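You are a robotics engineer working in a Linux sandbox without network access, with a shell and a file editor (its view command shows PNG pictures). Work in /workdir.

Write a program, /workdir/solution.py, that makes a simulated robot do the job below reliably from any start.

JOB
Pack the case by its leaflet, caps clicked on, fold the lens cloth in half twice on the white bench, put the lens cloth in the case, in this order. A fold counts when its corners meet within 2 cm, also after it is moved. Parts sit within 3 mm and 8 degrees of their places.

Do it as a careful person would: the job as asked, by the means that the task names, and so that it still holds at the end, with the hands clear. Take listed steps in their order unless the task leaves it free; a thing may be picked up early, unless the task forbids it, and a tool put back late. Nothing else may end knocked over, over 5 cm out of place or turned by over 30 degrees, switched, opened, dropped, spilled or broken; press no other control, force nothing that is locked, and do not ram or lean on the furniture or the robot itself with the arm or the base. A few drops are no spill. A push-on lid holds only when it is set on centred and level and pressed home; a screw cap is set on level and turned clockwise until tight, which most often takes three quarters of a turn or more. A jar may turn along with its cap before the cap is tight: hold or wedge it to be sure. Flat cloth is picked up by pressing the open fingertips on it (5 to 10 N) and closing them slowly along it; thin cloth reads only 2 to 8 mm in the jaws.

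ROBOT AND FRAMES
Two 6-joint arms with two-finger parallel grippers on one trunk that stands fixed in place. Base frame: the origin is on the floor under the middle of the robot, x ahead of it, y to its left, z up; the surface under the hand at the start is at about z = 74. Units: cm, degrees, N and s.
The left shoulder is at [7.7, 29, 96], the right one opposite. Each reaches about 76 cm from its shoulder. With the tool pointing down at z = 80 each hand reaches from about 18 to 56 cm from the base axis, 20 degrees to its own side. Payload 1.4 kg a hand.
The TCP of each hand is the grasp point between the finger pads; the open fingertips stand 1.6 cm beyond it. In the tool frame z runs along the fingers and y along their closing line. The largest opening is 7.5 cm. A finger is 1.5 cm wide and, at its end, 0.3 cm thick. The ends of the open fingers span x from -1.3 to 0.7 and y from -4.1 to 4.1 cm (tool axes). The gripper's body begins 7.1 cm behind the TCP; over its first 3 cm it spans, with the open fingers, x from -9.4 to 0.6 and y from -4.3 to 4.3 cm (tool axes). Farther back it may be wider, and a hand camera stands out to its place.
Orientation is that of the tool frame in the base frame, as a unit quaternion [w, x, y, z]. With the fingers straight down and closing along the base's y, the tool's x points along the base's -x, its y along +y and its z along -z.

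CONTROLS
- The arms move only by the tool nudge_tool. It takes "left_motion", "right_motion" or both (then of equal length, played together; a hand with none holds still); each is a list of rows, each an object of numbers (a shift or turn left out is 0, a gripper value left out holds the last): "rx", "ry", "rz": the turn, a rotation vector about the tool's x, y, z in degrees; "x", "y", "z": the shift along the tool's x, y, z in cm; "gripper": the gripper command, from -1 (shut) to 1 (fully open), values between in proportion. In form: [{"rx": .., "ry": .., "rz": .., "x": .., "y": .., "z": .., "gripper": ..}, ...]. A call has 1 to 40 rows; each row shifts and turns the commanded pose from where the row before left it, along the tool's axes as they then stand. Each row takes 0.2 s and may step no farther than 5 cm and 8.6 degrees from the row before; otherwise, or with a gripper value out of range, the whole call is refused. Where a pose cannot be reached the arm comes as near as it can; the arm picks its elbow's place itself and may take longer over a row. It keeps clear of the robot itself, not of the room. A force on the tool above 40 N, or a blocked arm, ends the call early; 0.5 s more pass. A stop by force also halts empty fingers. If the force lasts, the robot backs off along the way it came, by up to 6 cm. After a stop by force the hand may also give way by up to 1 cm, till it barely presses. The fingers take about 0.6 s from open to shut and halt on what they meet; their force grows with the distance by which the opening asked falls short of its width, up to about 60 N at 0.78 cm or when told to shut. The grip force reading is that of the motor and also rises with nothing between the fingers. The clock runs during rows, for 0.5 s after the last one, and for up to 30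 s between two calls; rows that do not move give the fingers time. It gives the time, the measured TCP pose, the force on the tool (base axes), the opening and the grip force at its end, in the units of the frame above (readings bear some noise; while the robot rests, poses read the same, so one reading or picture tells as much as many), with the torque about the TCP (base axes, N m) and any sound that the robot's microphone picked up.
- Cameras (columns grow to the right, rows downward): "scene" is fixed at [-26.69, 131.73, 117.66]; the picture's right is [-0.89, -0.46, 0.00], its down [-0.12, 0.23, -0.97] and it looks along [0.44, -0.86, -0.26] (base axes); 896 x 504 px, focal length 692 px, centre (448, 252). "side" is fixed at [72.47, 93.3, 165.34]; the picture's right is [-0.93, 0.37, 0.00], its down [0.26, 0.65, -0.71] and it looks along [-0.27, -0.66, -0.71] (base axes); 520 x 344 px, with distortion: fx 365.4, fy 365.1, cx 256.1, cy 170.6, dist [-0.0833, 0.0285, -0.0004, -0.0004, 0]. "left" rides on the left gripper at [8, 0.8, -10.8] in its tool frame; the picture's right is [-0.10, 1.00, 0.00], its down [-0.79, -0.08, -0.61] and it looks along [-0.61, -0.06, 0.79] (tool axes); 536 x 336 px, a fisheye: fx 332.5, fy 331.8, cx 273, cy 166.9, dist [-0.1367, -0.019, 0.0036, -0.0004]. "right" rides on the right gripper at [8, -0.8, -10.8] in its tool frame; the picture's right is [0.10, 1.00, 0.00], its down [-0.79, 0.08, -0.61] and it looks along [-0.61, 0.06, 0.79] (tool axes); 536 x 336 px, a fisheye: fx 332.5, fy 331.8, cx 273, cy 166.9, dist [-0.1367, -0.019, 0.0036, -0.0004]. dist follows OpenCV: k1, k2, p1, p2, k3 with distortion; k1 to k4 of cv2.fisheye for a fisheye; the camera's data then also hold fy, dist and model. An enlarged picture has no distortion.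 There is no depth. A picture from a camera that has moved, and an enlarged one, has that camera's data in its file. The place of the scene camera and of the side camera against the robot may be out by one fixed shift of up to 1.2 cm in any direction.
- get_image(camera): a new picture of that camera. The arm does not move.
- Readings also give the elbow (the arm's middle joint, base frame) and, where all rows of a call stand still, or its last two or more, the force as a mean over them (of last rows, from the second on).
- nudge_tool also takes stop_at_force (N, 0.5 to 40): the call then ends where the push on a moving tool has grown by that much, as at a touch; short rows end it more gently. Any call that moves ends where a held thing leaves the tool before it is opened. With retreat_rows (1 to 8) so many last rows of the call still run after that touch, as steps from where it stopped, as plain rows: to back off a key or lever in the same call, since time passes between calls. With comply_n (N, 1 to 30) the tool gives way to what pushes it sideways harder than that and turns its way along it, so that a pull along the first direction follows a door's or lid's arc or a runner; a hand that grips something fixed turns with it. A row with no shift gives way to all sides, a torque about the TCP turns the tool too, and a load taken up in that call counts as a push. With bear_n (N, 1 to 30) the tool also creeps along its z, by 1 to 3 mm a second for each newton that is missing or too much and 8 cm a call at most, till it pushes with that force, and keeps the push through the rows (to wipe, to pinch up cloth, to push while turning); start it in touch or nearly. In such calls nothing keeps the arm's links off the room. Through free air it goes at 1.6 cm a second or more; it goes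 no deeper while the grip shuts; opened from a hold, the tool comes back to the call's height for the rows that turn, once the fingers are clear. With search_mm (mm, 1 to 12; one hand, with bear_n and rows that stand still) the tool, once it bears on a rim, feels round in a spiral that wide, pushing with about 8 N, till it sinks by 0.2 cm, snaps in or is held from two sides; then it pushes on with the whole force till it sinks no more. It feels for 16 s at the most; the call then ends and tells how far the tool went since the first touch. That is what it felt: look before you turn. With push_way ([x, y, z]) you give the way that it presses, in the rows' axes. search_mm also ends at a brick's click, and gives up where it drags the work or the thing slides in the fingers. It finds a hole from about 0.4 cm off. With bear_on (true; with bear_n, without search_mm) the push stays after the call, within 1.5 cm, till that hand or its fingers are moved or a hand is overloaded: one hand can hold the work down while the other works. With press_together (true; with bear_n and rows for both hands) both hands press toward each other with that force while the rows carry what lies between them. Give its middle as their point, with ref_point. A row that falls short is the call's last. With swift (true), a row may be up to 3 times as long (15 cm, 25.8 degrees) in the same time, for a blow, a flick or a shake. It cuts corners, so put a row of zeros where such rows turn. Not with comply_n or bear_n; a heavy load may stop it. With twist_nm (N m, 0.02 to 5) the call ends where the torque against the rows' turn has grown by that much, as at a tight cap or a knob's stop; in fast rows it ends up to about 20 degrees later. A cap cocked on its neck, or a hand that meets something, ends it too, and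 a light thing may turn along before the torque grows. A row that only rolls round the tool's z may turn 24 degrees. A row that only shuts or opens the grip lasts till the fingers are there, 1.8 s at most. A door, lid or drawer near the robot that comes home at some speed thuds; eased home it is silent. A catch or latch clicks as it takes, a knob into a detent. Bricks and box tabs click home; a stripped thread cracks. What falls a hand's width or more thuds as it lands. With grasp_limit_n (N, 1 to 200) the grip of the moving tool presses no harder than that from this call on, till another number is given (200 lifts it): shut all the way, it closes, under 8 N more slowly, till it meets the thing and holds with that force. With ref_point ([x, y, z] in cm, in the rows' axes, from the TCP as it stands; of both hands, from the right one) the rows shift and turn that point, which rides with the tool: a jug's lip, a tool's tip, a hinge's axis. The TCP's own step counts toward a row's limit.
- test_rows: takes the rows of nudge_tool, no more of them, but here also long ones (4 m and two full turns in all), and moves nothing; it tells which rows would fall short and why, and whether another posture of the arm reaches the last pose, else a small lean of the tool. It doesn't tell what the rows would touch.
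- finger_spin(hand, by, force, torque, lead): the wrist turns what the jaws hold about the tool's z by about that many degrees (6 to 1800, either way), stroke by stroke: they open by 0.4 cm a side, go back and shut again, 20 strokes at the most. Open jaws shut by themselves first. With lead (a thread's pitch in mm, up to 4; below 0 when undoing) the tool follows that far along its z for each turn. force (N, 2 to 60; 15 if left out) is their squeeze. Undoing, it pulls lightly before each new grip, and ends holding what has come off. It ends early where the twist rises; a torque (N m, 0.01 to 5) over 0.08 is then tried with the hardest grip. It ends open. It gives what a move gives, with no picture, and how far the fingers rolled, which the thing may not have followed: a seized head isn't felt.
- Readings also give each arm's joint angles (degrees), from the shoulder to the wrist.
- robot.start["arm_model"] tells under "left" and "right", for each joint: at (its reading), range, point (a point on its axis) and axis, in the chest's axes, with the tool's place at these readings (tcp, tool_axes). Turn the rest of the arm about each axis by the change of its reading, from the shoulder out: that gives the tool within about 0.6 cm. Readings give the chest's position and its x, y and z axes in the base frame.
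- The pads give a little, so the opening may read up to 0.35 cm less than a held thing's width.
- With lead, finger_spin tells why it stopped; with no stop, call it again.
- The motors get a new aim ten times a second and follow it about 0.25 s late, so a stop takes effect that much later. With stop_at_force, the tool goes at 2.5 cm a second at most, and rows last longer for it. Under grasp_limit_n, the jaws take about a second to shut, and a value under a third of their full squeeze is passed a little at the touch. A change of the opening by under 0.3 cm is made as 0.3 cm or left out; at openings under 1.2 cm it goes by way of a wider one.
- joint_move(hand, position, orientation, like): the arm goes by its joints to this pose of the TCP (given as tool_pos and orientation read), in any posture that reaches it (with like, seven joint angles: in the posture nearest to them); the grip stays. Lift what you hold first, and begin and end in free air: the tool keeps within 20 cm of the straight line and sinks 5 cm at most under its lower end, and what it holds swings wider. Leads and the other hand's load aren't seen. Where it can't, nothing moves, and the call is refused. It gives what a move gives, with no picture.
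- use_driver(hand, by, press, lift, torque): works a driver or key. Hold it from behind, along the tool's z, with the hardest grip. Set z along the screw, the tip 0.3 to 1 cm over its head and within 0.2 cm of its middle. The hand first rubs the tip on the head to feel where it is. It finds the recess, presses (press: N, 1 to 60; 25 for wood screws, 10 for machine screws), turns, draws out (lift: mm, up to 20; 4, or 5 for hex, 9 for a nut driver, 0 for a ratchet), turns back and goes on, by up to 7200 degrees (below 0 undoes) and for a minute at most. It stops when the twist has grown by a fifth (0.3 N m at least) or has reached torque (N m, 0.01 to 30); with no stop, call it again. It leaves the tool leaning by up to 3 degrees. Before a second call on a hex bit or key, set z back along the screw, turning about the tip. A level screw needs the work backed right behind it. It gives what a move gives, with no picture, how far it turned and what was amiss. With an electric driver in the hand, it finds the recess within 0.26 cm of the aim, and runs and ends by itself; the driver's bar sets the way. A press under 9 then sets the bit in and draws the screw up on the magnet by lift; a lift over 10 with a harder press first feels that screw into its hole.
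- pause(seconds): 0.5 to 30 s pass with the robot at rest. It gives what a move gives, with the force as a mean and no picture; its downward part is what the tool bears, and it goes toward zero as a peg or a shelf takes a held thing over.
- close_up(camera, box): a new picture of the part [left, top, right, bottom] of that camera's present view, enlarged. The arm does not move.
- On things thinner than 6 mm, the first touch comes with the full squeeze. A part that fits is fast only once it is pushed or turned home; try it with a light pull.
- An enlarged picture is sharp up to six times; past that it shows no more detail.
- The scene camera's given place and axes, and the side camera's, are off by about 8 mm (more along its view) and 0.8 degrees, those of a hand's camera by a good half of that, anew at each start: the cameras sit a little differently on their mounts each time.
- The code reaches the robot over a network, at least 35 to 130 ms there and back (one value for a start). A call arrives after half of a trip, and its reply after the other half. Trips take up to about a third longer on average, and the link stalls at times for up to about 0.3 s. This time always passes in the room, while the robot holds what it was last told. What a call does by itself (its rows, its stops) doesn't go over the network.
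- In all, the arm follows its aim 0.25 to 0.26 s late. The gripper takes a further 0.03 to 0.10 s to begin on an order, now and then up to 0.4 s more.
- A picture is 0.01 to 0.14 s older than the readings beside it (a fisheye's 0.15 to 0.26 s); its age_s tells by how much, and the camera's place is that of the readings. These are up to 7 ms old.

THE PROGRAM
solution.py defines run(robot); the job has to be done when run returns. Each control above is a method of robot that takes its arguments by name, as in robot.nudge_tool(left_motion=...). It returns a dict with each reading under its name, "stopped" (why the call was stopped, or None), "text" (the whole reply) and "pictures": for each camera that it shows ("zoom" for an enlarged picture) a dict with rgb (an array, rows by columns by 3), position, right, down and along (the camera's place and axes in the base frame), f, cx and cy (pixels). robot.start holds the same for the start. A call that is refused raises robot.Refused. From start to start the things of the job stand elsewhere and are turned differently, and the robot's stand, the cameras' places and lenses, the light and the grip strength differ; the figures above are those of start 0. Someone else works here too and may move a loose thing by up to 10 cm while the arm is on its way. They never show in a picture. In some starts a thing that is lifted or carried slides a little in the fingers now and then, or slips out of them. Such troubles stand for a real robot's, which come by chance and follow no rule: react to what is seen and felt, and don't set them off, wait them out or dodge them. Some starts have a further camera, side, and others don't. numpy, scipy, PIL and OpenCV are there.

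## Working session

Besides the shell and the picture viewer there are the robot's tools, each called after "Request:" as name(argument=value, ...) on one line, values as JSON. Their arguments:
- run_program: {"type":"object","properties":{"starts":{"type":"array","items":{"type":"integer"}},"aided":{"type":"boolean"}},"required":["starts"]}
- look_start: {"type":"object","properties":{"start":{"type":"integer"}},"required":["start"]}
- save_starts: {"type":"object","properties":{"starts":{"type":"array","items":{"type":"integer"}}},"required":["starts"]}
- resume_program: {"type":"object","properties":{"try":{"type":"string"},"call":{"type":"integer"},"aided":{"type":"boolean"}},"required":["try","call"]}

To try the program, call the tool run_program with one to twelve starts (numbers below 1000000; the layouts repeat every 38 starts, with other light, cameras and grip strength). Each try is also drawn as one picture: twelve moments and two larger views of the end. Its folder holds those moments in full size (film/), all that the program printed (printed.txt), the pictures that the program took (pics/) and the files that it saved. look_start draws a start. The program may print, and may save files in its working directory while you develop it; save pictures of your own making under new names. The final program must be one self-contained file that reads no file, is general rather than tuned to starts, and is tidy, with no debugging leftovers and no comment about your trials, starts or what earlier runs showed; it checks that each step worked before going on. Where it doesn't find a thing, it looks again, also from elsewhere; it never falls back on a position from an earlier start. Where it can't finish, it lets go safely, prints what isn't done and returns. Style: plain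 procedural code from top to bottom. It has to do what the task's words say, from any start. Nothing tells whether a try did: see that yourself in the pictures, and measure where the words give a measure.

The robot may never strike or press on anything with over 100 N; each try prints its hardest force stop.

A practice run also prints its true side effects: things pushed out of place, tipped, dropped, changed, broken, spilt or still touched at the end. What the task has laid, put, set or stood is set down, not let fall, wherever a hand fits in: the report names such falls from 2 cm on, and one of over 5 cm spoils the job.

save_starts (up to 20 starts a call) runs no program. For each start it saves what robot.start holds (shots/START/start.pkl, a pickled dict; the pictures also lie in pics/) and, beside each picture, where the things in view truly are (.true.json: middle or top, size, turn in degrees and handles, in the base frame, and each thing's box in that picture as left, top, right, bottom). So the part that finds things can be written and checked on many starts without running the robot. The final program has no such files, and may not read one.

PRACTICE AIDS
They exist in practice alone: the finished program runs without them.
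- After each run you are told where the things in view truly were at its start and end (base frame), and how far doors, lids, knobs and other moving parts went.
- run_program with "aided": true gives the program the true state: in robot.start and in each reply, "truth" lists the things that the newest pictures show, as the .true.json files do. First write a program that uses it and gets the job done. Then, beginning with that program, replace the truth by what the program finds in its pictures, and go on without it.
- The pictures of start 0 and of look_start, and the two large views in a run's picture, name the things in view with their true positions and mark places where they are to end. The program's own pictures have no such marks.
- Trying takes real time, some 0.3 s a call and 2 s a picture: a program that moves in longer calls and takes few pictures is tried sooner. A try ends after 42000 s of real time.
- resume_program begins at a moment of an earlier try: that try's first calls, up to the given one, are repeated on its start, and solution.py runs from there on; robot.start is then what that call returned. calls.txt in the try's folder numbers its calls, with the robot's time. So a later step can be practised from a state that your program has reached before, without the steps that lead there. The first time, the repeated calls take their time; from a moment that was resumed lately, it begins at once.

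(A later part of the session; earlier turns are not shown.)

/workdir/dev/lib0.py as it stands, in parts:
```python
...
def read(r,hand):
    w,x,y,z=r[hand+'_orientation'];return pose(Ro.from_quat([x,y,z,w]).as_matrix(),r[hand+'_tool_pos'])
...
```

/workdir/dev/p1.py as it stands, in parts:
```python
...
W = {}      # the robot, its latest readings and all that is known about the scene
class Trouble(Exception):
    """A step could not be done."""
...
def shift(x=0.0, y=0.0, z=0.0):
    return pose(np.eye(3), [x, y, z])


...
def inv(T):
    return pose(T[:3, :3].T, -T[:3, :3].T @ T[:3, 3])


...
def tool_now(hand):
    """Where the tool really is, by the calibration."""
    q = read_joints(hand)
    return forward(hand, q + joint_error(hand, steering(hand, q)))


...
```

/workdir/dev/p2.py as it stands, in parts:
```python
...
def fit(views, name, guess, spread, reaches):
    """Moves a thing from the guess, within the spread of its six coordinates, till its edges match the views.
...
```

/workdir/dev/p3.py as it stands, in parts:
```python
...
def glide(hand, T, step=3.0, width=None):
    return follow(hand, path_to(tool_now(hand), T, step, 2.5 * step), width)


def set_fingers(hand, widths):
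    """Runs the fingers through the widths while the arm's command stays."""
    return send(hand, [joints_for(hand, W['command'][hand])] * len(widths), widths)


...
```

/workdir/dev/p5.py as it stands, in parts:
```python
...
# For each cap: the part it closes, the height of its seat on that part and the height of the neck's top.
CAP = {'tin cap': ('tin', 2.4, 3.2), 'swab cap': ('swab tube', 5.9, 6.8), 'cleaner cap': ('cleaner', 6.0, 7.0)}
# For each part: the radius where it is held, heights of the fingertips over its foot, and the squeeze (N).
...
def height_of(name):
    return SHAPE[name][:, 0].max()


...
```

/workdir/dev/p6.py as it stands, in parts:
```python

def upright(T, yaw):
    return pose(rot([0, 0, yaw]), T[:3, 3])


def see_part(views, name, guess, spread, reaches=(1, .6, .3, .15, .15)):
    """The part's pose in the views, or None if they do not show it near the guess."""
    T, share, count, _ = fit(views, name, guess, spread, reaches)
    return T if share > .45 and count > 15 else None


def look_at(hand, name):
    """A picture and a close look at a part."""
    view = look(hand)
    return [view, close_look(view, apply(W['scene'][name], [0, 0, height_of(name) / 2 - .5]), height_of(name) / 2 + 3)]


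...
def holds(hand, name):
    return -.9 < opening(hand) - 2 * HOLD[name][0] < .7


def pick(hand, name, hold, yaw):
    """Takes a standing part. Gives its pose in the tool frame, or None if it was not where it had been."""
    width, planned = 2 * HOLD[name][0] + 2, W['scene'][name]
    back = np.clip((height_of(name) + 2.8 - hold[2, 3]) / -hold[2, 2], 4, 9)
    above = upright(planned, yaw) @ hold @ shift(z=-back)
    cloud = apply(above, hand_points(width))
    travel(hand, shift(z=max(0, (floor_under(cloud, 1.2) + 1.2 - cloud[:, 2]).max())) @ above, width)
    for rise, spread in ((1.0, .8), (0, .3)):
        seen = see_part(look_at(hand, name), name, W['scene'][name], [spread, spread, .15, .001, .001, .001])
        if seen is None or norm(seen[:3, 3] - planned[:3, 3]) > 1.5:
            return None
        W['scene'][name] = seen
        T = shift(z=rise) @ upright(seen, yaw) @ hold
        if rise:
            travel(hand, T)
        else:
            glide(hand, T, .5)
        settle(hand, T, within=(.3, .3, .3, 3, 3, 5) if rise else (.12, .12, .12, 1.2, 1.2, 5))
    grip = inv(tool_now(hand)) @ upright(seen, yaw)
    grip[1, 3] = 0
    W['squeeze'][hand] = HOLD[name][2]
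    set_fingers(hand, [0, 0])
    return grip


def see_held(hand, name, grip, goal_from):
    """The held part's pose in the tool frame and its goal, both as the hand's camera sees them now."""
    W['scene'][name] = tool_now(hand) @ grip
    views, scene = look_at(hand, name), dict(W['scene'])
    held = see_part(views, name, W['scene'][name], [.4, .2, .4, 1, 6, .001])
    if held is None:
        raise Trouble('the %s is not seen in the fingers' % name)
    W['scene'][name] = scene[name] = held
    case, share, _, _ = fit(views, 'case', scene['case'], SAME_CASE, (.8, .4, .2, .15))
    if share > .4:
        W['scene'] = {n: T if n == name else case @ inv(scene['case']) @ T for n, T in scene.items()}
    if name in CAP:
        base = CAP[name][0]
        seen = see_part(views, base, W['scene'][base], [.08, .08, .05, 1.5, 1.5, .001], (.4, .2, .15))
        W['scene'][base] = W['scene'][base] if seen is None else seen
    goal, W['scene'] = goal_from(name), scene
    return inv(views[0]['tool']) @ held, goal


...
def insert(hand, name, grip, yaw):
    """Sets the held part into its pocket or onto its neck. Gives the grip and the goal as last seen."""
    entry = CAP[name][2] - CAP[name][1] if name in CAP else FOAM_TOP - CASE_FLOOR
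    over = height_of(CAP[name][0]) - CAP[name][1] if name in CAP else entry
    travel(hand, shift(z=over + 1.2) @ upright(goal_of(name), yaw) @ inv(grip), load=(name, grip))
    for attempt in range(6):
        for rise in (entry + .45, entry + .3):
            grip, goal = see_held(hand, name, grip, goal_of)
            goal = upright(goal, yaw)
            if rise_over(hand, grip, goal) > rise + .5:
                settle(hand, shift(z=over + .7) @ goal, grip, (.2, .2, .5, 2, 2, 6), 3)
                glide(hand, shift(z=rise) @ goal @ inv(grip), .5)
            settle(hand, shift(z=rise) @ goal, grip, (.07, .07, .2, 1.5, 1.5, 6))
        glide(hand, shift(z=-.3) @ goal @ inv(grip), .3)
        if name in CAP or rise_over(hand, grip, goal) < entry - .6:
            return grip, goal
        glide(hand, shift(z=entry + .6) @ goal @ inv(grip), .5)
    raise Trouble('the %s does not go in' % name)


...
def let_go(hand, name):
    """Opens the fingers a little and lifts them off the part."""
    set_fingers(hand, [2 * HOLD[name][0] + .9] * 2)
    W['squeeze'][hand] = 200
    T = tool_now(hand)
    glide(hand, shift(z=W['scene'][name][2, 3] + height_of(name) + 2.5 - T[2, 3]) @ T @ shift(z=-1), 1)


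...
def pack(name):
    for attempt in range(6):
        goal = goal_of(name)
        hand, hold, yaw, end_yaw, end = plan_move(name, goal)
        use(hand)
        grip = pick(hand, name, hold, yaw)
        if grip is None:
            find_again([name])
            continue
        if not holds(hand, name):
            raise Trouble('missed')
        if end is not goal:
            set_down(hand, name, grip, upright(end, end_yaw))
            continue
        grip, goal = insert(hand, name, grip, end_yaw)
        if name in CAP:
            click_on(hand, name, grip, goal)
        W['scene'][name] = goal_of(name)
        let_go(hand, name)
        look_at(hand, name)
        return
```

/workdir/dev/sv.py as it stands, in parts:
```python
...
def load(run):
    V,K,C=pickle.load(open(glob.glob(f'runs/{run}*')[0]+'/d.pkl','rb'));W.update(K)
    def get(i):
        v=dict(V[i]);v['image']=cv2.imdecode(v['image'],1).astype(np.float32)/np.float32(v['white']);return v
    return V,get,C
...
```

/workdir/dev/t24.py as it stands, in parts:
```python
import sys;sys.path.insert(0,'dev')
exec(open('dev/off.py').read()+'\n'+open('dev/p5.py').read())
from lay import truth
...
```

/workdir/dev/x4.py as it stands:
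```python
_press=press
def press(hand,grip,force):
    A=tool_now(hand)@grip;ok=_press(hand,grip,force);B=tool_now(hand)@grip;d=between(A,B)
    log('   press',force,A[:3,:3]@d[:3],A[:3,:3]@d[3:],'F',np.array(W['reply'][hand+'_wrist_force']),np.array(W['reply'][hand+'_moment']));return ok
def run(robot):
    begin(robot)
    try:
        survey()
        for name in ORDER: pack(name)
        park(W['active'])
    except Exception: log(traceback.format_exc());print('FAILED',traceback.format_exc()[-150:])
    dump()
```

```bash
cd /workdir; python3 - <<'E'
s=open('dev/p6.py').read()
def rep(a,b):
    global s
    assert a in s,a
    s=s.replace(a,b)
rep("reaches=(1, .6, .3, .15, .15)","reaches=(.8, .5, .3, .15, .1)")
rep('''    set_fingers(hand, [0, 0])
    return grip
''','''    set_fingers(hand, [0, 0])
    if holds(hand, name):
        glide(hand, shift(z=1.2) @ tool_now(hand), .4)
    if holds(hand, name):
        W['scene'][name] = tool_now(hand) @ grip
        views = look_at(hand, name)
        seen = see_part(views, name, W['scene'][name], IN_FINGERS, (.5, .3, .15, .1))
        return grip if seen is None else inv(views[0]['tool']) @ seen
    return None
''')
rep('''    held = see_part(views, name, W['scene'][name], [.4, .2, .4, 1, 6, .001])
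    if held is None:
        raise Trouble('the %s is not seen in the fingers' % name)
''','''    held, share, _, _ = fit(views, name, scene[name], IN_FINGERS / 8, (.15, .1))
    if share < .75:
        slid, better, _, _ = fit(views, name, scene[name], IN_FINGERS * [1, .3, 2, .3, 1, 1], (1, .6, .3, .15, .1))
        if better > share + .1:
            held, share = slid, better
    if share < .4:
        raise Trouble('the %s is not seen in the fingers' % name)
''')
rep("def upright(T, yaw):","IN_FINGERS = np.array([.3, .2, .3, 1.5, 5, .001])\n\n\ndef upright(T, yaw):")
rep('''    for attempt in range(6):
        for rise in (entry + .45, entry + .3):
            grip, goal = see_held(hand, name, grip, goal_of)
            goal = upright(goal, yaw)
''','''    for aside in ((0, 0), (0, 0), (.25, 0), (-.25, 0), (0, .25), (0, -.25), (.45, 0), (-.45, 0)):
        for rise in (entry + .45, entry + .3):
            grip, goal = see_held(hand, name, grip, goal_of)
            goal = upright(goal, yaw) @ shift(*aside)
''')
rep('''    T = tool_now(hand)
    glide(hand, shift(z=W['scene'][name][2, 3] + height_of(name) + 2.5 - T[2, 3]) @ T @ shift(z=-1), 1)
''','''    T = tool_now(hand)
    glide(hand, T @ shift(z=-np.clip((W['scene'][name][2, 3] + height_of(name) + 2.5 - T[2, 3]) / -T[2, 2], 4, 8)), 1)
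''')
rep('''        if not holds(hand, name):
            raise Trouble('missed')
''','')
rep('''        if grip is None:
            find_again''','''        if grip is None:
            let_go(hand, name)
            find_again''')
open('dev/p6.py','w').write(s)
s=open('dev/p5.py').read()
rep("('tin', 2.4, 3.2)","('tin', 2.37, 3.2)");rep("5.9, 6.8)","5.92, 6.86)");rep("6.0, 7.0)","6.04, 7.04)")
open('dev/p5.py','w').write(s)
E
sed -i 's/^set_fingers_x//' dev/p6.py; cd dev; ./mk.sh p1.py p2.py p3.py p4.py p5.py p6.py dbg.py x4.py; time python3 mock.py 4; grep -c . /tmp/mock/log.txt; grep PLAN /tmp/mock/log.txt; tail -5 /tmp/mock/log.txt
```

```text
MOCK 4 done 147 calls 274 s sim 58 s real
177
34 50.80000000000016 PLAN loupe left pitch 35.0 z 3.8 -60.0 -50.0 
56 67.80000000000031 PLAN tin right pitch 28.0 z 3.3 0.0 40.0 
79 93.20000000000051 PLAN blower right pitch 10.0 z 4.7 -30.0 20.0 
102 113.40000000000065 PLAN brush right pitch 20.0 z 5.0 0.0 30.0 
124 132.20000000000059 PLAN cleaner right pitch 20.0 z 6.1 10.0 20.0 
146 151.79999999999976 PLAN swab tube right pitch 28.0 z 6.3 30.0 10.0 
176 176.39999999999887 PLAN tin cap right pitch 20.0 z 2.0 30.0 30.0 
207 206.5999999999977 PLAN swab cap right pitch 28.0 z 2.1 50.0 20.0 
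239 238.39999999999645 PLAN cleaner cap right pitch 28.0 z 3.1 40.0 20.0 
   press 20 [-1.44 -0.45 -0.01] [-0.95  3.04  0.  ] F [0. 0. 0.] [0. 0. 0.]
   press 24 [-0.66 -0.21 -0.  ] [-0.37  1.19  0.  ] F [0. 0. 0.] [0. 0. 0.]
   press 28 [-0.34 -0.11 -0.  ] [-0.08  0.25  0.  ] F [0. 0. 0.] [0. 0. 0.]
   press 32 [-0.33 -0.13 -0.  ] [-0.04 -0.07  0.  ] F [0. 0. 0.] [0. 0. 0.]
   press 0 [-0.06 -0.02 -0.  ] [-0.08  0.27  0.  ] F [0. 0. 0.] [0. 0. 0.]
real	0m58.814s
user	1m26.932s
sys	0m2.142s
```

Request:
run_program(starts=[4,3])

```text
start 4: the program ran to its end; ended at 434 s after 373 calls; force stops 1, the hardest at 72 N; side effects: none; picture: runs/019_start4/film.png
truly, at the start (base frame, cm): polish tin middle [31.2, -34.3, 75.6], turned -82.0 degrees; eye loupe middle [37.9, -22.4, 75.8], turned -93.0 degrees; lens brush middle [37.7, -28.2, 77.8], turned 51.0 degrees; dust blower middle [34.0, -43.2, 78.6], turned 106.0 degrees; swab tube middle [38.0, -8.8, 77.5], turned -84.0 degrees; lens cleaner middle [29.7, -26.4, 78.1], turned -116.0 degrees; cleaner cap middle [36.3, -3.0, 75.3], turned 171.0 degrees; swab cap middle [28.4, -4.0, 74.7], turned -64.0 degrees; polish cap middle [29.4, -19.3, 74.6], turned -78.0 degrees; lens cloth middle [47.6, 25.7, 74.0], its own corners [[33.2, 40.5, 74.1], [32.8, 12.4, 74.1], [61.1, 11.4, 74.1], [61.6, 39.5, 74.1]], 100% lying open; white bench top [59.0, -1.5, 74.0], turned -90.0 degrees; case top [53.0, -25.9, 74.5], turned -90.0 degrees; blue case middle [53.0, -19.5, 75.2], turned -90.0 degrees
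truly, at the end (base frame, cm): polish tin middle [46.1, -7.1, 76.1], turned 4.0 degrees; eye loupe middle [46.2, -13.3, 76.3], turned -83.0 degrees; lens brush middle [52.3, -7.0, 78.3], turned 90.0 degrees; dust blower middle [50.7, -13.1, 79.5], turned 156.0 degrees; swab tube middle [58.5, -7.0, 77.9], turned -108.0 degrees; lens cleaner middle [58.5, -13.2, 78.6], turned -135.0 degrees; cleaner cap middle [58.5, -13.2, 82.1], turned 124.0 degrees; swab cap middle [58.5, -7.0, 81.3], turned -118.0 degrees; polish cap middle [46.1, -7.1, 77.5], turned -88.0 degrees; lens cloth middle [47.6, 25.7, 74.0], its own corners [[33.2, 40.5, 74.1], [32.8, 12.4, 74.1], [61.1, 11.4, 74.1], [61.6, 39.5, 74.1]], 100% lying open; white bench top [59.0, -1.5, 74.0], turned -90.0 degrees; case top [52.5, -26.0, 74.5], turned -90.0 degrees

start 3: the program ran to its end; ended at 527 s after 523 calls; force stops 0; side effects: none; picture: runs/019_start3/film.png
truly, at the start (base frame, cm): polish tin middle [36.9, -25.2, 75.6], turned 74.0 degrees; eye loupe middle [28.5, -16.0, 75.8], turned 165.0 degrees; lens brush middle [30.0, -2.8, 77.8], turned -88.0 degrees; dust blower middle [41.2, -35.3, 78.6], turned -59.0 degrees; swab tube middle [30.7, -26.0, 77.5], turned 82.0 degrees; lens cleaner middle [38.5, -1.5, 78.1], turned 165.0 degrees; cleaner cap middle [30.7, 6.8, 75.3], turned -12.0 degrees; swab cap middle [35.6, -8.3, 74.7], turned -61.0 degrees; polish cap middle [35.6, -15.6, 74.6], turned 8.0 degrees; lens cloth middle [47.3, 30.1, 74.0], its own corners [[30.4, 42.0, 74.1], [35.3, 14.3, 74.1], [63.3, 18.6, 74.1], [58.5, 46.3, 74.1]], 100% lying open; white bench top [59.0, 3.5, 74.0], turned -90.0 degrees; case top [53.0, -20.9, 74.5], turned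 -90.0 degrees; blue case middle [53.0, -14.5, 75.2], turned -90.0 degrees; leaflet middle [76.4, -11.3, 87.3], turned -90.0 degrees
truly, at the end (base frame, cm): polish tin middle [46.7, -1.9, 76.1], turned 103.0 degrees; eye loupe middle [46.8, -8.1, 76.3], turned -172.0 degrees; lens brush middle [51.8, -2.0, 78.8], turned -111.0 degrees; dust blower middle [53.0, -8.1, 79.1], turned -34.0 degrees; swab tube middle [59.2, -1.9, 77.9], turned 49.0 degrees; lens cleaner middle [59.2, -8.1, 78.6], turned 145.0 degrees; cleaner cap middle [30.6, 8.1, 75.3], turned 3.0 degrees; swab cap middle [59.2, -1.9, 81.2], turned -76.0 degrees; polish cap middle [46.7, -1.9, 77.5], turned 27.0 degrees; lens cloth middle [47.3, 30.1, 74.0], its own corners [[30.4, 42.0, 74.1], [35.3, 14.3, 74.1], [63.3, 18.6, 74.1], [58.5, 46.3, 74.1]], 100% lying open; white bench top [59.0, 3.5, 74.0], turned -90.0 degrees; case top [53.0, -20.9, 74.5], turned -90.0 degrees; blue case middle [53.0, -14.5, 75.2], turned -90.0 degrees
FAILED py", line 647, in travel
    raise Trouble('the %s hand met something on its way' % hand)
<run_path>.Trouble: the right hand met something on its way
```

```bash
cd /workdir; grep -v 'joints allow' runs/019_start4/log.txt | cut -c1-150 | grep -v 'pick$\|settle True'
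```

```text
34 61.1 PLAN loupe left pitch 35.0 z 3.8 -60.0 -50.0 
   fit v21 loupe 0.95 497 [-0.01  0.02 -0.03 -0.04 -0.16  0.  ] see_held
   fit v21 case 0.80 363 [ 0.17  0.07  0.09 -0.69 -0.13  0.41] see_held
   rise 2.87 w 3.52 16.5
   settle False 3 [ 0.1   0.03 -0.16 -0.49  0.39  0.2 ]
   fit v23 loupe 0.91 476 [ 0.01 -0.04  0.03  0.07 -0.05 -0.  ] see_held
   fit v23 case 0.86 371 [ 0.07  0.15  0.13 -0.63  0.01  0.26] see_held
   rise 1.85 w 3.52 16.4
   rise -0.06 w 3.52 16.1
68 103.9 PLAN tin right pitch 28.0 z 3.3 -50.0 40.0 
   fit v33 tin 0.97 499 [-0.02 -0.01 -0.    0.04 -0.22  0.  ] see_held
   fit v33 case 0.76 186 [-0.09  0.03  0.01  0.3  -0.14  0.06] see_held
   rise 2.6 w 4.44 16.8
   settle False 3 [ 0.15  0.19 -0.01  0.29 -0.74  0.59]
   fit v35 tin 0.97 497 [-0.01  0.02 -0.    0.01  0.02  0.  ] see_held
   fit v35 case 0.74 179 [-0.16  0.13  0.05  0.36 -0.1   0.11] see_held
   rise 1.82 w 4.44 16.9
   rise 0.01 w 4.44 16.6
99 138.5 PLAN blower right pitch 10.0 z 4.7 -30.0 20.0 
   fit v45 blower 0.89 366 [-0.03  0.01 -0.01 -0.01 -0.17 -0.  ] see_held
   fit v45 case 0.76 240 [ 0.02  0.18  0.09  0.2  -0.37  0.02] see_held
   rise 2.38 w 3.92 7.5
   fit v47 blower 0.90 371 [0.   0.   0.01 0.01 0.32 0.  ] see_held
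   fit v47 case 0.75 226 [ 0.08  0.18  0.19  0.15 -0.44  0.04] see_held
   rise 1.74 w 3.92 7.2
   rise -0.01 w 3.92 7.4
124 165.1 PLAN brush right pitch 20.0 z 5.0 0.0 30.0 
   fit v57 brush 0.87 207 [-0.04 -0.01 -0.02  0.04  0.14 -0.  ] see_held
   fit v57 case 0.76 209 [-0.03  0.07  0.05  0.4  -0.29 -0.09] see_held
   rise 2.7 w 2.08 13.0
   fit v59 brush 0.90 214 [-0.01  0.01 -0.01  0.02 -0.09  0.  ] see_held
   fit v59 case 0.73 174 [-0.04  0.06  0.19  0.29 -0.53 -0.18] see_held
   rise 1.48 w 2.08 12.6
   rise 0.99 w 2.08 13.1
   fit v61 brush 0.83 170 [0.   0.   0.01 0.01 0.2  0.  ] see_held
   fit v61 case 0.77 179 [-0.01  0.03  0.28  0.31 -0.5  -0.05] see_held
   rise 1.5 w 2.08 13.2
   fit v63 brush 0.86 206 [ 0.01  0.01  0.   -0.01 -0.01  0.  ] see_held
   fit v63 case 0.73 184 [-0.01  0.08  0.26  0.33 -0.55 -0.17] see_held
   rise 1.79 w 2.08 13.2
   rise -0.1 w 2.08 12.8
159 196.4 PLAN cleaner right pitch 20.0 z 6.1 30.0 20.0 
   fit v73 cleaner 0.86 512 [-0.01  0.    0.    0.13  0.46 -0.  ] see_held
   fit v73 case 0.67 175 [ 0.27  0.29  0.1   0.22 -0.4   0.05] see_held
   rise 2.48 w 3.28 16.8
   fit v75 cleaner 0.87 517 [-0.03  0.03 -0.03 -0.06 -0.05 -0.  ] see_held
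   fit v75 case 0.69 179 [ 0.3   0.18  0.16  0.18 -0.34  0.07] see_held
   rise 1.67 w 3.28 16.8
   settle False 8 [ 0.23  0.03  0.32 -0.28  0.04  1.32]
   rise -0.14 w 3.28 16.9
194 230.4 PLAN swab tube right pitch 28.0 z 6.3 30.0 10.0 
   fit v85 swab tube 0.92 314 [-0.   -0.01  0.02 -0.03 -0.13  0.  ] see_held
   fit v85 case 0.76 102 [ 0.1  -0.09  0.13  0.23 -0.11 -0.19] see_held
   rise 2.69 w 2.48 13.7
   fit v87 swab tube 0.87 289 [ 0.01 -0.02  0.02  0.03 -0.02  0.  ] see_held
   fit v87 case 0.70 96 [ 0.21  0.08  0.13  0.18 -0.16 -0.09] see_held
   rise 1.99 w 2.48 13.8
   settle False 8 [ 0.14 -0.    0.21 -0.91  0.02  1.23]
   rise -0.01 w 2.48 14.0
226 259.9 PLAN tin cap right pitch 20.0 z 2.0 40.0 30.0 
   fit v97 tin cap 0.89 267 [ 0.01 -0.02  0.03  0.02 -0.32  0.  ] see_held
   fit v97 case 0.85 174 [-0.1  -0.    0.1   0.45 -0.06  0.13] see_held
   fit v97 tin 0.79 210 [-0.01  0.05 -0.01 -0.27 -0.7   0.  ] see_held
   rise 1.59 w 4.72 14.3
   fit v99 tin cap 0.96 285 [ 0.    0.02 -0.01 -0.01  0.14  0.  ] see_held
   fit v99 case 0.84 172 [-0.09 -0.03  0.16  0.55 -0.03  0.05] see_held
   fit v99 tin 0.85 205 [-0.02  0.06 -0.01 -0.12 -0.6   0.  ] see_held
   rise 1.29 w 4.72 14.6
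   press 4 [-0.02 -0.12 -0.09] [-0.02  0.14 -0.14] F [2.3 1.4 3.6] [-0.05  0.02 -0.03]
   press 8 [-0.04 -0.01 -0.16] [-0.04  0.11  0.11] F [ 0.5  0.2 10.5] [-0.07  0.04 -0.02]
   press 12 [-0.11  0.01 -0.13] [-0.06  0.21  0.01] F [-1.6 -1.4 12.8] [-0.02 -0.04 -0.01]
   ! 250 None heard: snap
   press 16 [-0.12 -0.04 -0.53] [-0.21  0.31 -0.03] F [ 0.4  0.1 14.8] [-0.04 -0.01 -0.01]
   press 20 [-0.25 -0.13 -0.89] [-0.32  0.75 -0.01] F [ 1.1  0.7 18.4] [0.16 0.2  0.02]
   press 24 [-0.26 -0.   -0.27] [-0.    0.37  0.11] F [-0.9 -1.2 25.5] [ 0.08  0.23 -0.02]
   press 28 [-0.2  -0.15 -0.54] [-0.29  0.64 -0.01] F [ 1.5  0.4 28.8] [ 0.05  0.23 -0.02]
   press 32 [-0.07 -0.05 -0.17] [ 0.1   0.14 -0.1 ] F [-1.   0.2 33.3] [-0.05  0.17 -0.06]
   press 0 [0.82 0.34 1.41] [ 0.73 -1.73 -0.08] F [ 2.  -0.1  4.6] [-0.1   0.16  0.05]
259 296.1 PLAN swab cap right pitch 28.0 z 2.1 50.0 20.0 
   fit v109 swab cap 0.97 132 [ 0.02 -0.    0.01  0.01  0.2   0.  ] see_held
   fit v109 case 0.72 83 [ 0.51  0.41  0.38  0.21 -0.3   0.06] see_held
   fit v109 swab tube 0.82 255 [-0.01 -0.03  0.02 -0.2   0.42 -0.  ] see_held
   rise 2.18 w 2.72 9.6
   fit v111 swab cap 0.92 122 [-0.01 -0.01 -0.02  0.01  0.11  0.  ] see_held
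   fit v111 case 0.65 81 [ 0.52  0.54  0.52  0.11 -0.42  0.37] see_held
   fit v111 swab tube 0.82 214 [-0.01 -0.02  0.02 -0.15  0.39  0.  ] see_held
   rise 1.25 w 2.72 9.6
   press 4 [-0.27 -0.09 -0.6 ] [-0.26  0.8  -0.03] F [-6.1 -3.6  2.4] [ 0.04 -0.07  0.04]
   press 8 [-0.09  0.03 -0.44] [0.03 0.35 0.14] F [4.  1.7 9.8] [-0.03  0.09  0.  ]
   press 12 [-0.02 -0.03 -0.81] [-0.16  0.22 -0.03] F [ 4.6  2.6 12. ] [-0.04  0.1   0.01]
   ! 288 stopped in row 4 (right hand): the force on the tool passed its limit at 72 N (the readings are from after the stop); the commanded pose is n
   press 16 [-2.07 -0.77 -3.87] [-1.86  5.48  0.1 ] F [-6.8 -4.   0.5] [ 0.06 -0.17  0.02]
   ! 289 None stops so far: 1, the hardest at 72 N
   press 20 [-0.38 -0.25 -0.75] [-0.4   1.   -0.15] F [-2.4 -0.4 19.6] [ 0.08  0.01 -0.01]
   ! 290 None stops so far: 1, the hardest at 72 N
   press 24 [-0.25 -0.1  -0.35] [-0.17  0.33 -0.13] F [-2.8 -1.5 24.6] [0.1  0.04 0.  ]
   ! 291 None stops so far: 1, the hardest at 72 N
   press 28 [-0.28 -0.13 -0.7 ] [-0.09  0.45  0.12] F [ 4.5  2.3 28.4] [0.   0.22 0.03]
   ! 292 None stops so far: 1, the hardest at 72 N
   press 32 [-0.09 -0.1  -0.23] [ 0.03 -0.11 -0.12] F [ 4.2  1.4 34.1] [-0.06  0.22  0.04]
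   ! 293 None stops so far: 1, the hardest at 72 N
   press 0 [0.88 0.33 1.86] [ 1.02 -2.3  -0.05] F [-4.  -2.6  4.7] [-0.05  0.14  0.  ]
   ! 294 None right hand out of reach, approached as far as the arm can: row 1 (row 1: the arm can't take that pose from this posture; short by 0.0 cm
   ! 295 None stops so far: 1, the hardest at 72 N
297 339.1 PLAN cleaner cap right pitch 20.0 z 3.1 40.0 20.0 
   ! 298 None stops so far: 1, the hardest at 72 N
   ! 301 None stops so far: 1, the hardest at 72 N
   ! 302 None stops so far: 1, the hardest at 72 N
   ! 303 None stops so far: 1, the hardest at 72 N
   ! 304 None stops so far: 1, the hardest at 72 N
305 355.5 PLAN cleaner cap right pitch 20.0 z 3.1 50.0 20.0 
   ! 306 None stops so far: 1, the hardest at 72 N
   ! 307 None stops so far: 1, the hardest at 72 N
   ! 310 None stops so far: 1, the hardest at 72 N
   ! 311 None stops so far: 1, the hardest at 72 N
   ! 312 None stops so far: 1, the hardest at 72 N
   ! 313 None stops so far: 1, the hardest at 72 N
   ! 314 None stops so far: 1, the hardest at 72 N
   ! 315 None stops so far: 1, the hardest at 72 N
   ! 316 None stops so far: 1, the hardest at 72 N
   ! 317 None stops so far: 1, the hardest at 72 N
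   ! 318 None stops so far: 1, the hardest at 72 N
   settle False 8 [ 0.44  0.12  1.25 -1.58  2.87  0.15]
   ! 321 None stops so far: 1, the hardest at 72 N
   ! 322 None stops so far: 1, the hardest at 72 N
   ! 323 None stops so far: 1, the hardest at 72 N
   ! 324 None stops so far: 1, the hardest at 72 N
   ! 325 None stops so far: 1, the hardest at 72 N
   ! 326 None stops so far: 1, the hardest at 72 N
   ! 327 None stops so far: 1, the hardest at 72 N
   ! 328 None stops so far: 1, the hardest at 72 N
   ! 329 None stops so far: 1, the hardest at 72 N
   settle False 8 [ 0.35  0.57  1.14 -0.92  1.83  0.45]
   ! 330 None stops so far: 1, the hardest at 72 N
   ! 331 None stops so far: 1, the hardest at 72 N
   ! 334 None stops so far: 1, the hardest at 72 N
   fit v124 cleaner cap 0.90 147 [-0.01 -0.01  0.01  0.02 -0.42  0.  ] see_held
   fit v124 case 0.72 101 [ 0.21 -0.06  0.    0.15 -0.15 -0.2 ] see_held
   fit v124 cleaner 0.91 458 [-0.06 -0.03  0.04 -0.17  0.68 -0.  ] see_held
   rise 2.76 w 2.88 15.3
   ! 337 None stops so far: 1, the hardest at 72 N
   ! 338 None stops so far: 1, the hardest at 72 N
   ! 339 None stops so far: 1, the hardest at 72 N
   settle False 3 [ 0.81  0.28  1.31 -1.9   6.17 -1.26]
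   ! 340 None stops so far: 1, the hardest at 72 N
   ! 341 None stops so far: 1, the hardest at 72 N
   ! 342 None stops so far: 1, the hardest at 72 N
   ! 343 None stops so far: 1, the hardest at 72 N
   ! 344 None stops so far: 1, the hardest at 72 N
   ! 345 None stops so far: 1, the hardest at 72 N
   ! 346 None stops so far: 1, the hardest at 72 N
   ! 347 None stops so far: 1, the hardest at 72 N
   ! 348 None stops so far: 1, the hardest at 72 N
   settle False 8 [ 0.43  0.14  1.12 -3.15  5.24 -2.29]
   fit v126 cleaner cap 0.79 142 [ 0.02 -0.01  0.04  0.03 -0.44  0.  ] see_held
   fit v126 case 0.76 109 [ 0.13 -0.12  0.1   0.21 -0.24 -0.12] see_held
   fit v126 cleaner 0.94 253 [-0.05 -0.03  0.04 -0.24 -0.09  0.  ] see_held
   rise 0.26 w 2.88 10.9
   ! 351 None stops so far: 1, the hardest at 72 N
   ! 352 None stops so far: 1, the hardest at 72 N
   ! 353 None stops so far: 1, the hardest at 72 N
   ! 354 None stops so far: 1, the hardest at 72 N
   ! 355 None stops so far: 1, the hardest at 72 N
   ! 356 None stops so far: 1, the hardest at 72 N
   ! 357 None stops so far: 1, the hardest at 72 N
   ! 358 None stops so far: 1, the hardest at 72 N
   settle False 8 [ 0.28  0.13  1.05 -3.02  6.05 -2.47]
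   ! 359 None stops so far: 1, the hardest at 72 N
   ! 360 None stops so far: 1, the hardest at 72 N
   press 4 [-0.03 -0.01 -0.21] [ 1.39 -2.99  0.08] F [4.3 1.5 7.4] [0.   0.1  0.04]
   ! 361 None stops so far: 1, the hardest at 72 N
   press 8 [ 0.13  0.03 -0.31] [ 1.04 -2.98  0.04] F [ 5.3  1.  11.2] [-0.09  0.   -0.09]
   ! 362 None stops so far: 1, the hardest at 72 N
   press 12 [ 0.    0.08 -0.45] [ 1.19 -2.72  0.21] F [ 3.4  0.9 15.1] [-0.02  0.21 -0.03]
   ! 363 None stops so far: 1, the hardest at 72 N
   press 16 [-0.28 -0.04 -0.42] [ 1.05 -1.79  0.1 ] F [ 1.  -0.3 20. ] [-0.02  0.23 -0.05]
   ! 364 None stops so far: 1, the hardest at 72 N
   press 20 [-0.13 -0.01 -0.27] [ 0.8  -1.84  0.15] F [-0.6  0.6 24.5] [ 0.    0.21 -0.04]
   ! 365 None stops so far: 1, the hardest at 72 N
   press 24 [-0.24 -0.08 -0.64] [ 0.71 -1.16  0.06] F [ 1.2  1.2 28.3] [-0.01  0.13 -0.06]
   ! 366 stopped in row 4 (right hand): the held thing left the tool; the commanded pose is now the measured one stops so far: 1, the hardest at 72 N 
   press 28 [-0.42  0.04 -1.26] [ 2.05  0.03 -0.59] F [0.7 0.7 3.2] [-0.07  0.21 -0.03]
   ! 367 stopped in row 7 (right hand): the arm was blocked (hand on something outside); the commanded pose is now the measured one stops so far: 2, t
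   press 32 [-0.33 -0.39 -0.4 ] [ 0.03 -0.11 -0.72] F [-6.4 -1.7  5.7] [-0.14  0.08  0.01]
   ! 368 None stops so far: 2, the hardest at 72 N
   press 0 [-0.34 -0.14 -0.47] [-0.61  1.56 -0.1 ] F [-2.4 -1.6  2.7] [0.01 0.03 0.03]
   ! 369 None right hand out of reach, approached as far as the arm can: row 1 (row 1: the arm can't take that pose from this posture; short by 0.0 cm
   ! 370 None stops so far: 2, the hardest at 72 N
   ! 373 None stops so far: 2, the hardest at 72 N
```

View /workdir/runs/019_start4/film.png

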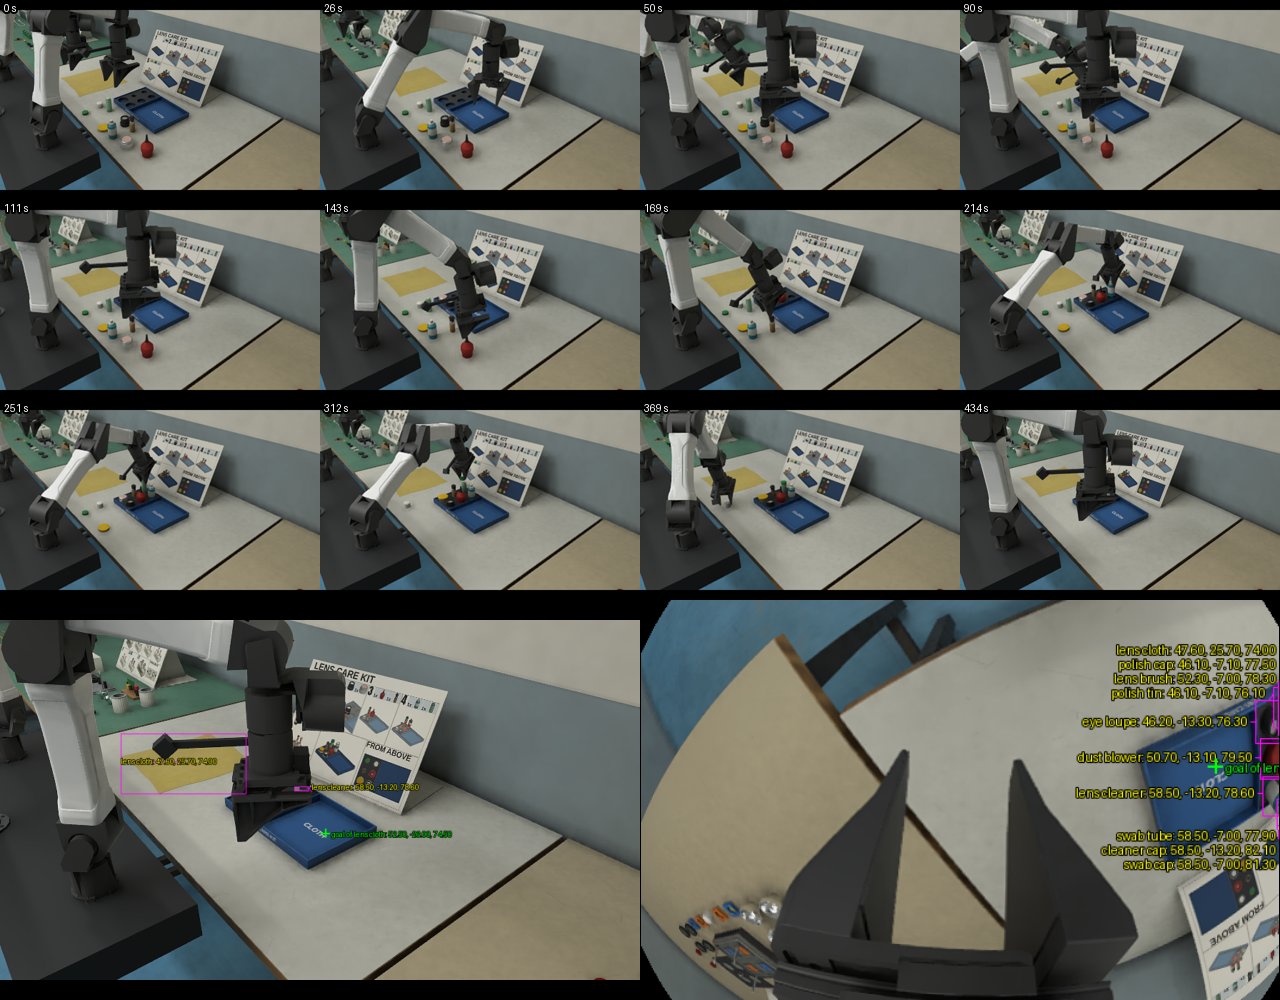

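```bash
cd /workdir; grep -v 'joints allow\|stops so far' runs/019_start3/log.txt | cut -c1-330 | grep -v 'pick$\|settle True\|see_held' | head -90; python3 - <<'E'
import pickle
V,K,C=pickle.load(open('runs/019_start4/d.pkl','rb'))
for i in (249,287,293): print(C[i]['text'],'\n---')
E
```

```text
34 57.5 PLAN loupe right pitch 10.0 z 3.8 30.0 50.0 
   rise 2.32 w 3.42 17.0
   rise 1.62 w 3.42 17.1
   rise -0.02 w 3.42 16.7
67 101.9 PLAN tin right pitch 28.0 z 3.3 10.0 40.0 
   rise 2.48 w 4.48 16.7
   settle False 3 [ 0.15  0.09  0.16 -0.31  0.56  0.75]
   settle False 8 [ 0.23  0.08  0.32 -0.95  1.49  0.54]
   rise 1.39 w 4.49 16.2
   settle False 8 [ 0.48  0.32  0.17 -0.2   0.9   0.08]
   rise 0.13 w 4.49 17.3
110 138.1 PLAN blower right pitch 20.0 z 4.8 -10.0 20.0 
   rise 2.32 w 3.91 5.9
   settle False 8 [ 0.25  0.18  0.33 -1.88  1.67  3.42]
   rise 1.54 w 3.91 6.1
   settle False 8 [ 0.29  0.14  0.47 -0.68  1.72  0.71]
   rise 0.68 w 3.91 5.7
152 174.6 PLAN brush right pitch 20.0 z 5.0 50.0 30.0 
   rise 2.79 w 2.1 13.5
   settle False 8 [ 0.33  0.06  0.34  0.4   0.57 -2.82]
   rise 1.32 w 2.1 13.8
   settle False 8 [ 0.32  0.15  0.31 -0.12  1.93 -2.  ]
   rise -0.18 w 2.1 12.5
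194 210.5 PLAN cleaner right pitch 28.0 z 6.1 40.0 20.0 
   rise 2.58 w 3.29 17.2
   settle False 8 [-0.21 -0.16  0.02  0.7   1.59 -2.11]
   rise 1.71 w 3.29 16.9
   settle False 8 [ 0.05  0.04  0.38 -0.17  1.39 -0.44]
   rise -0.01 w 3.29 17.5
235 246.1 PLAN swab tube right pitch 35.0 z 6.2 40.0 10.0 
   settle False 8 [ 0.17  0.05  0.01 -0.09  0.18  1.16]
   rise 2.04 w 2.51 15.1
   settle False 8 [ 0.34  0.13  0.46 -0.18  0.51  0.11]
   rise 1.31 w 2.51 14.8
   settle False 8 [ 0.19  0.16  0.36  0.53  0.65 -0.86]
   rise 1.08 w 2.51 15.2
   rise 1.29 w 2.51 14.6
   settle False 8 [0.42 0.21 0.6  0.25 0.33 2.  ]
   rise 1.21 w 2.51 14.8
   settle False 8 [ 0.34  0.14  0.43 -0.59  0.39  2.49]
   rise 0.99 w 2.51 15.0
   rise 1.26 w 2.51 14.6
   settle False 8 [0.39 0.19 0.44 0.27 1.17 0.27]
   rise 1.36 w 2.51 14.9
   settle False 8 [ 0.06  0.21  0.51 -0.15  2.5   0.05]
   rise 1.05 w 2.51 14.4
   rise 1.24 w 2.51 15.1
   settle False 8 [ 0.32  0.22  0.69  0.27 -0.51  1.65]
   rise 1.23 w 2.51 15.1
   settle False 8 [ 0.3   0.03  0.25 -0.46 -0.24  1.48]
   rise -0.18 w 2.51 14.9
348 335.3 PLAN tin cap right pitch 28.0 z 2.0 30.0 40.0 
355 345.7 PLAN tin cap right pitch 20.0 z 2.0 20.0 30.0 
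   rise 1.67 w 4.72 14.9
   settle False 8 [ 0.23  0.16  0.12 -1.68  0.72  1.55]
   rise 1.06 w 4.72 14.4
   settle False 8 [-0.04 -0.04  0.03 -1.6   1.1   0.61]
   press 4 [-0.05 -0.04 -0.06] [-0.18  0.19  0.1 ] F [0.2 0.3 4.9] [0.   0.02 0.03]
   press 8 [ 0.17 -0.11 -0.38] [ 0.25 -0.41 -0.22] F [-2.9 -2.4  8.3] [ 0.02 -0.01 -0.03]
   ! 392 None heard: snap
   press 12 [-0.09  0.08 -0.26] [-0.08 -0.13 -0.03] F [-1.7 -1.  11.1] [ 0.06 -0.18  0.07]
   press 16 [-0.38 -0.2  -1.35] [-0.29  0.63  0.12] F [-3.5 -3.1 12.6] [ 0.23 -0.13 -0.04]
   press 20 [-0.14 -0.12 -0.2 ] [-0.04  0.24 -0.13] F [ 1.9 -0.2 20.8] [ 0.34 -0.16  0.  ]
   press 24 [-0.11 -0.06 -0.1 ] [-0.05  0.22  0.01] F [ 2.9  1.5 24.6] [ 0.3  -0.08  0.  ]
   press 28 [-0.22 -0.23 -0.5 ] [-0.22  0.43 -0.02] F [ 0.5 -0.5 26.9] [ 0.23 -0.13 -0.01]
   press 32 [-0.01 -0.07 -0.03] [-0.09 -0.02 -0.13] F [-0.9  0.2 32.4] [ 0.3  -0.24 -0.04]
   press 0 [0.82 0.67 1.01] [ 1.58 -1.66  0.06] F [ 0.1 -0.8  3.5] [ 0.18 -0.03  0.02]
402 390.8 PLAN swab cap right pitch 35.0 z 2.0 40.0 30.0 
   rise 1.6 w 2.72 8.5
   settle False 8 [ 0.25  0.02  0.68 -0.14  0.68  2.56]
   rise 0.57 w 2.72 9.3
   settle False 8 [ 0.36  0.21  0.32 -0.96  0.48  1.98]
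   press 4 [-0.14 -0.19 -0.37] [-0.44  0.27 -0.  ] F [10.6  4.7  6.2] [-0.01  0.04  0.03]
   press 8 [-0.1   0.01 -0.23] [-0.17 -0.19 -0.06] F [4.4 2.4 9.9] [ 0.01 -0.05  0.  ]
   press 12 [-0.33 -0.13 -0.58] [-0.25  0.42  0.08] F [ 2.5  2.7 12.6] [ 0.05 -0.12  0.01]
   ! 443 None heard: snap
   press 16 [-1.19 -0.7  -2.42] [-1.99  2.69  0.34] F [ 1.4  1.8 13.7] [-0.28  0.08  0.17]
   press 20 [-0.98 -0.43 -1.74] [-0.76  2.05 -0.31] F [ 0.6  0.2 17. ] [ 0.09  0.09 -0.06]
   press 24 [ 0.01  0.05 -0.69] [ 0.39  0.13 -0.6 ] F [ 4.9  2.9 22.8] [ 0.1   0.08 -0.08]
   press 28 [-0.27 -0.12 -0.62] [-0.18  0.59 -0.25] F [ 1.4  1.5 26.4] [ 0.08 -0.05  0.  ]
   press 32 [1.27 0.68 1.48] [ 2.19 -3.25 -0.36] F [-7.4 -3.5  2. ] [ 0.09  0.08 -0.03]
   press 0 [-0.06 -0.04 -0.02] [-0.32  0.56 -0.18] F [-5.5 -2.5  1.4] [ 0.1  -0.05 -0.01]
452 440.0 PLAN cleaner cap right pitch 28.0 z 3.1 60.0 20.0 
   settle False 8 [ 0.88  0.58  0.08  2.91 -3.03 -0.03]
   settle False 8 [ 1.19  0.79  0.36  2.43 -3.06 -0.69]
481 475.6 PLAN cleaner cap right pitch 28.0 z 3.1 60.0 20.0 
490 490.0 PLAN cleaner cap right pitch 28.0 z 3.1 60.0 20.0 
   settle False 8 [ 11.22  -4.25  -7.12  -7.76 -12.49  -0.04]
   settle False 8 [ 11.34  -4.2   -8.13  -7.95 -12.58  -0.09]
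519 521.4 PLAN cleaner cap right pitch 28.0 z 3.1 60.0 20.0 
time_s: 286.3
left_tool_pos: [24.25, 46.73, 100.3]
left_orientation: [0.026, -0.293, 0.956, 0.017]
left_wrist_force: [-1.1, -1.0, -2.4]
left_moment: [0.06, -0.07, 0.0]
left_width: 4.52
left_gripper_force: 0.1
left_joint angles: [-40.9, 1.1, 0.0, 97.8, 77.6, 90.5, -6.9]
left_elbow: [7.91, 31.59, 122.4]
right_tool_pos: [45.78, -6.37, 78.56]
right_orientation: [0.171, -0.258, 0.949, 0.061]
right_wrist_force: [0.4, 0.1, 14.8]
right_moment: [-0.04, -0.01, -0.01]
right_width: 4.72
right_gripper_force: 9.6
right_joint angles: [30.1, 43.1, 0.0, 90.9, 25.2, 88.3, 0.0]
right_elbow: [23.27, -20.01, 115.29]
right joints allow a turn about the tool's z of: [120.0, -120.0]
chest position: [-0.03, -0.0, 95.99]
chest axes: [[1.0, 0.0, 0.0002], [0.0, 1.0, 0.0], [-0.0002, 0.0, 1.0]]
heard: snap 
---
time_s: 327.9
left_tool_pos: [24.28, 46.76, 100.29]
left_orientation: [0.027, -0.292, 0.956, 0.017]
left_wrist_force: [0.1, -0.1, 0.6]
left_moment: [0.0, 0.01, -0.02]
left_width: 4.52
left_gripper_force: 0.0
left_joint angles: [-40.9, 1.1, 0.0, 97.8, 77.5, 90.6, -6.9]
left_elbow: [7.91, 31.59, 122.4]
right_tool_pos: [56.85, -6.59, 78.45]
right_orientation: [0.177, -0.177, 0.967, 0.048]
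right_wrist_force: [-6.8, -4.0, 0.5]
right_moment: [0.06, -0.17, 0.02]
right_width: 2.32
right_gripper_force: 14.2
right_joint angles: [24.3, 67.6, 0.0, 44.3, 46.8, 89.6, 3.7]
right_elbow: [30.1, -19.09, 105.98]
right joints allow a turn about the tool's z of: [110.0, -120.0]
chest position: [-0.01, -0.0, 95.99]
chest axes: [[1.0, 0.0, 0.0], [0.0, 1.0, 0.0], [0.0, 0.0, 1.0]]
stops so far: 1, the hardest at 72 N
stopped in row 4 (right hand): the force on the tool passed its limit at 72 N (the readings are from after the stop); the commanded pose is now the measured one 
---
time_s: 337.1
left_tool_pos: [24.28, 46.74, 100.29]
left_orientation: [0.027, -0.292, 0.956, 0.017]
left_wrist_force: [0.6, -0.3, -0.2]
left_mean force: [0.15, -0.17, -0.14]
left_moment: [0.04, 0.01, -0.06]
left_width: 4.52
left_gripper_force: 0.1
left_joint angles: [-40.9, 1.1, 0.0, 97.8, 77.5, 90.6, -6.9]
left_elbow: [7.91, 31.59, 122.4]
right_tool_pos: [56.76, -6.74, 78.45]
right_orientation: [0.187, -0.175, 0.965, 0.05]
right_wrist_force: [1.8, 0.5, 0.6]
right_mean force: [2.68, 1.07, -0.05]
right_moment: [0.02, -0.01, -0.01]
right_width: 3.72
right_gripper_force: 0.0
right_joint angles: [24.2, 65.3, 0.0, 49.3, 43.1, 89.6, 3.8]
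right_elbow: [29.7, -19.41, 107.11]
right hand out of reach, approached as far as the arm can: row 1 (row 1: the arm can't take that pose from this posture; short by 0.0 cm and 3.0 degrees)
right joints allow a turn about the tool's z of: [110.0, -120.0]
chest position: [-0.01, -0.0, 95.99]
chest axes: [[1.0, 0.0, 0.0], [0.0, 1.0, 0.0], [0.0, 0.0, 1.0]]
stops so far: 1, the hardest at 72 N 
---
```

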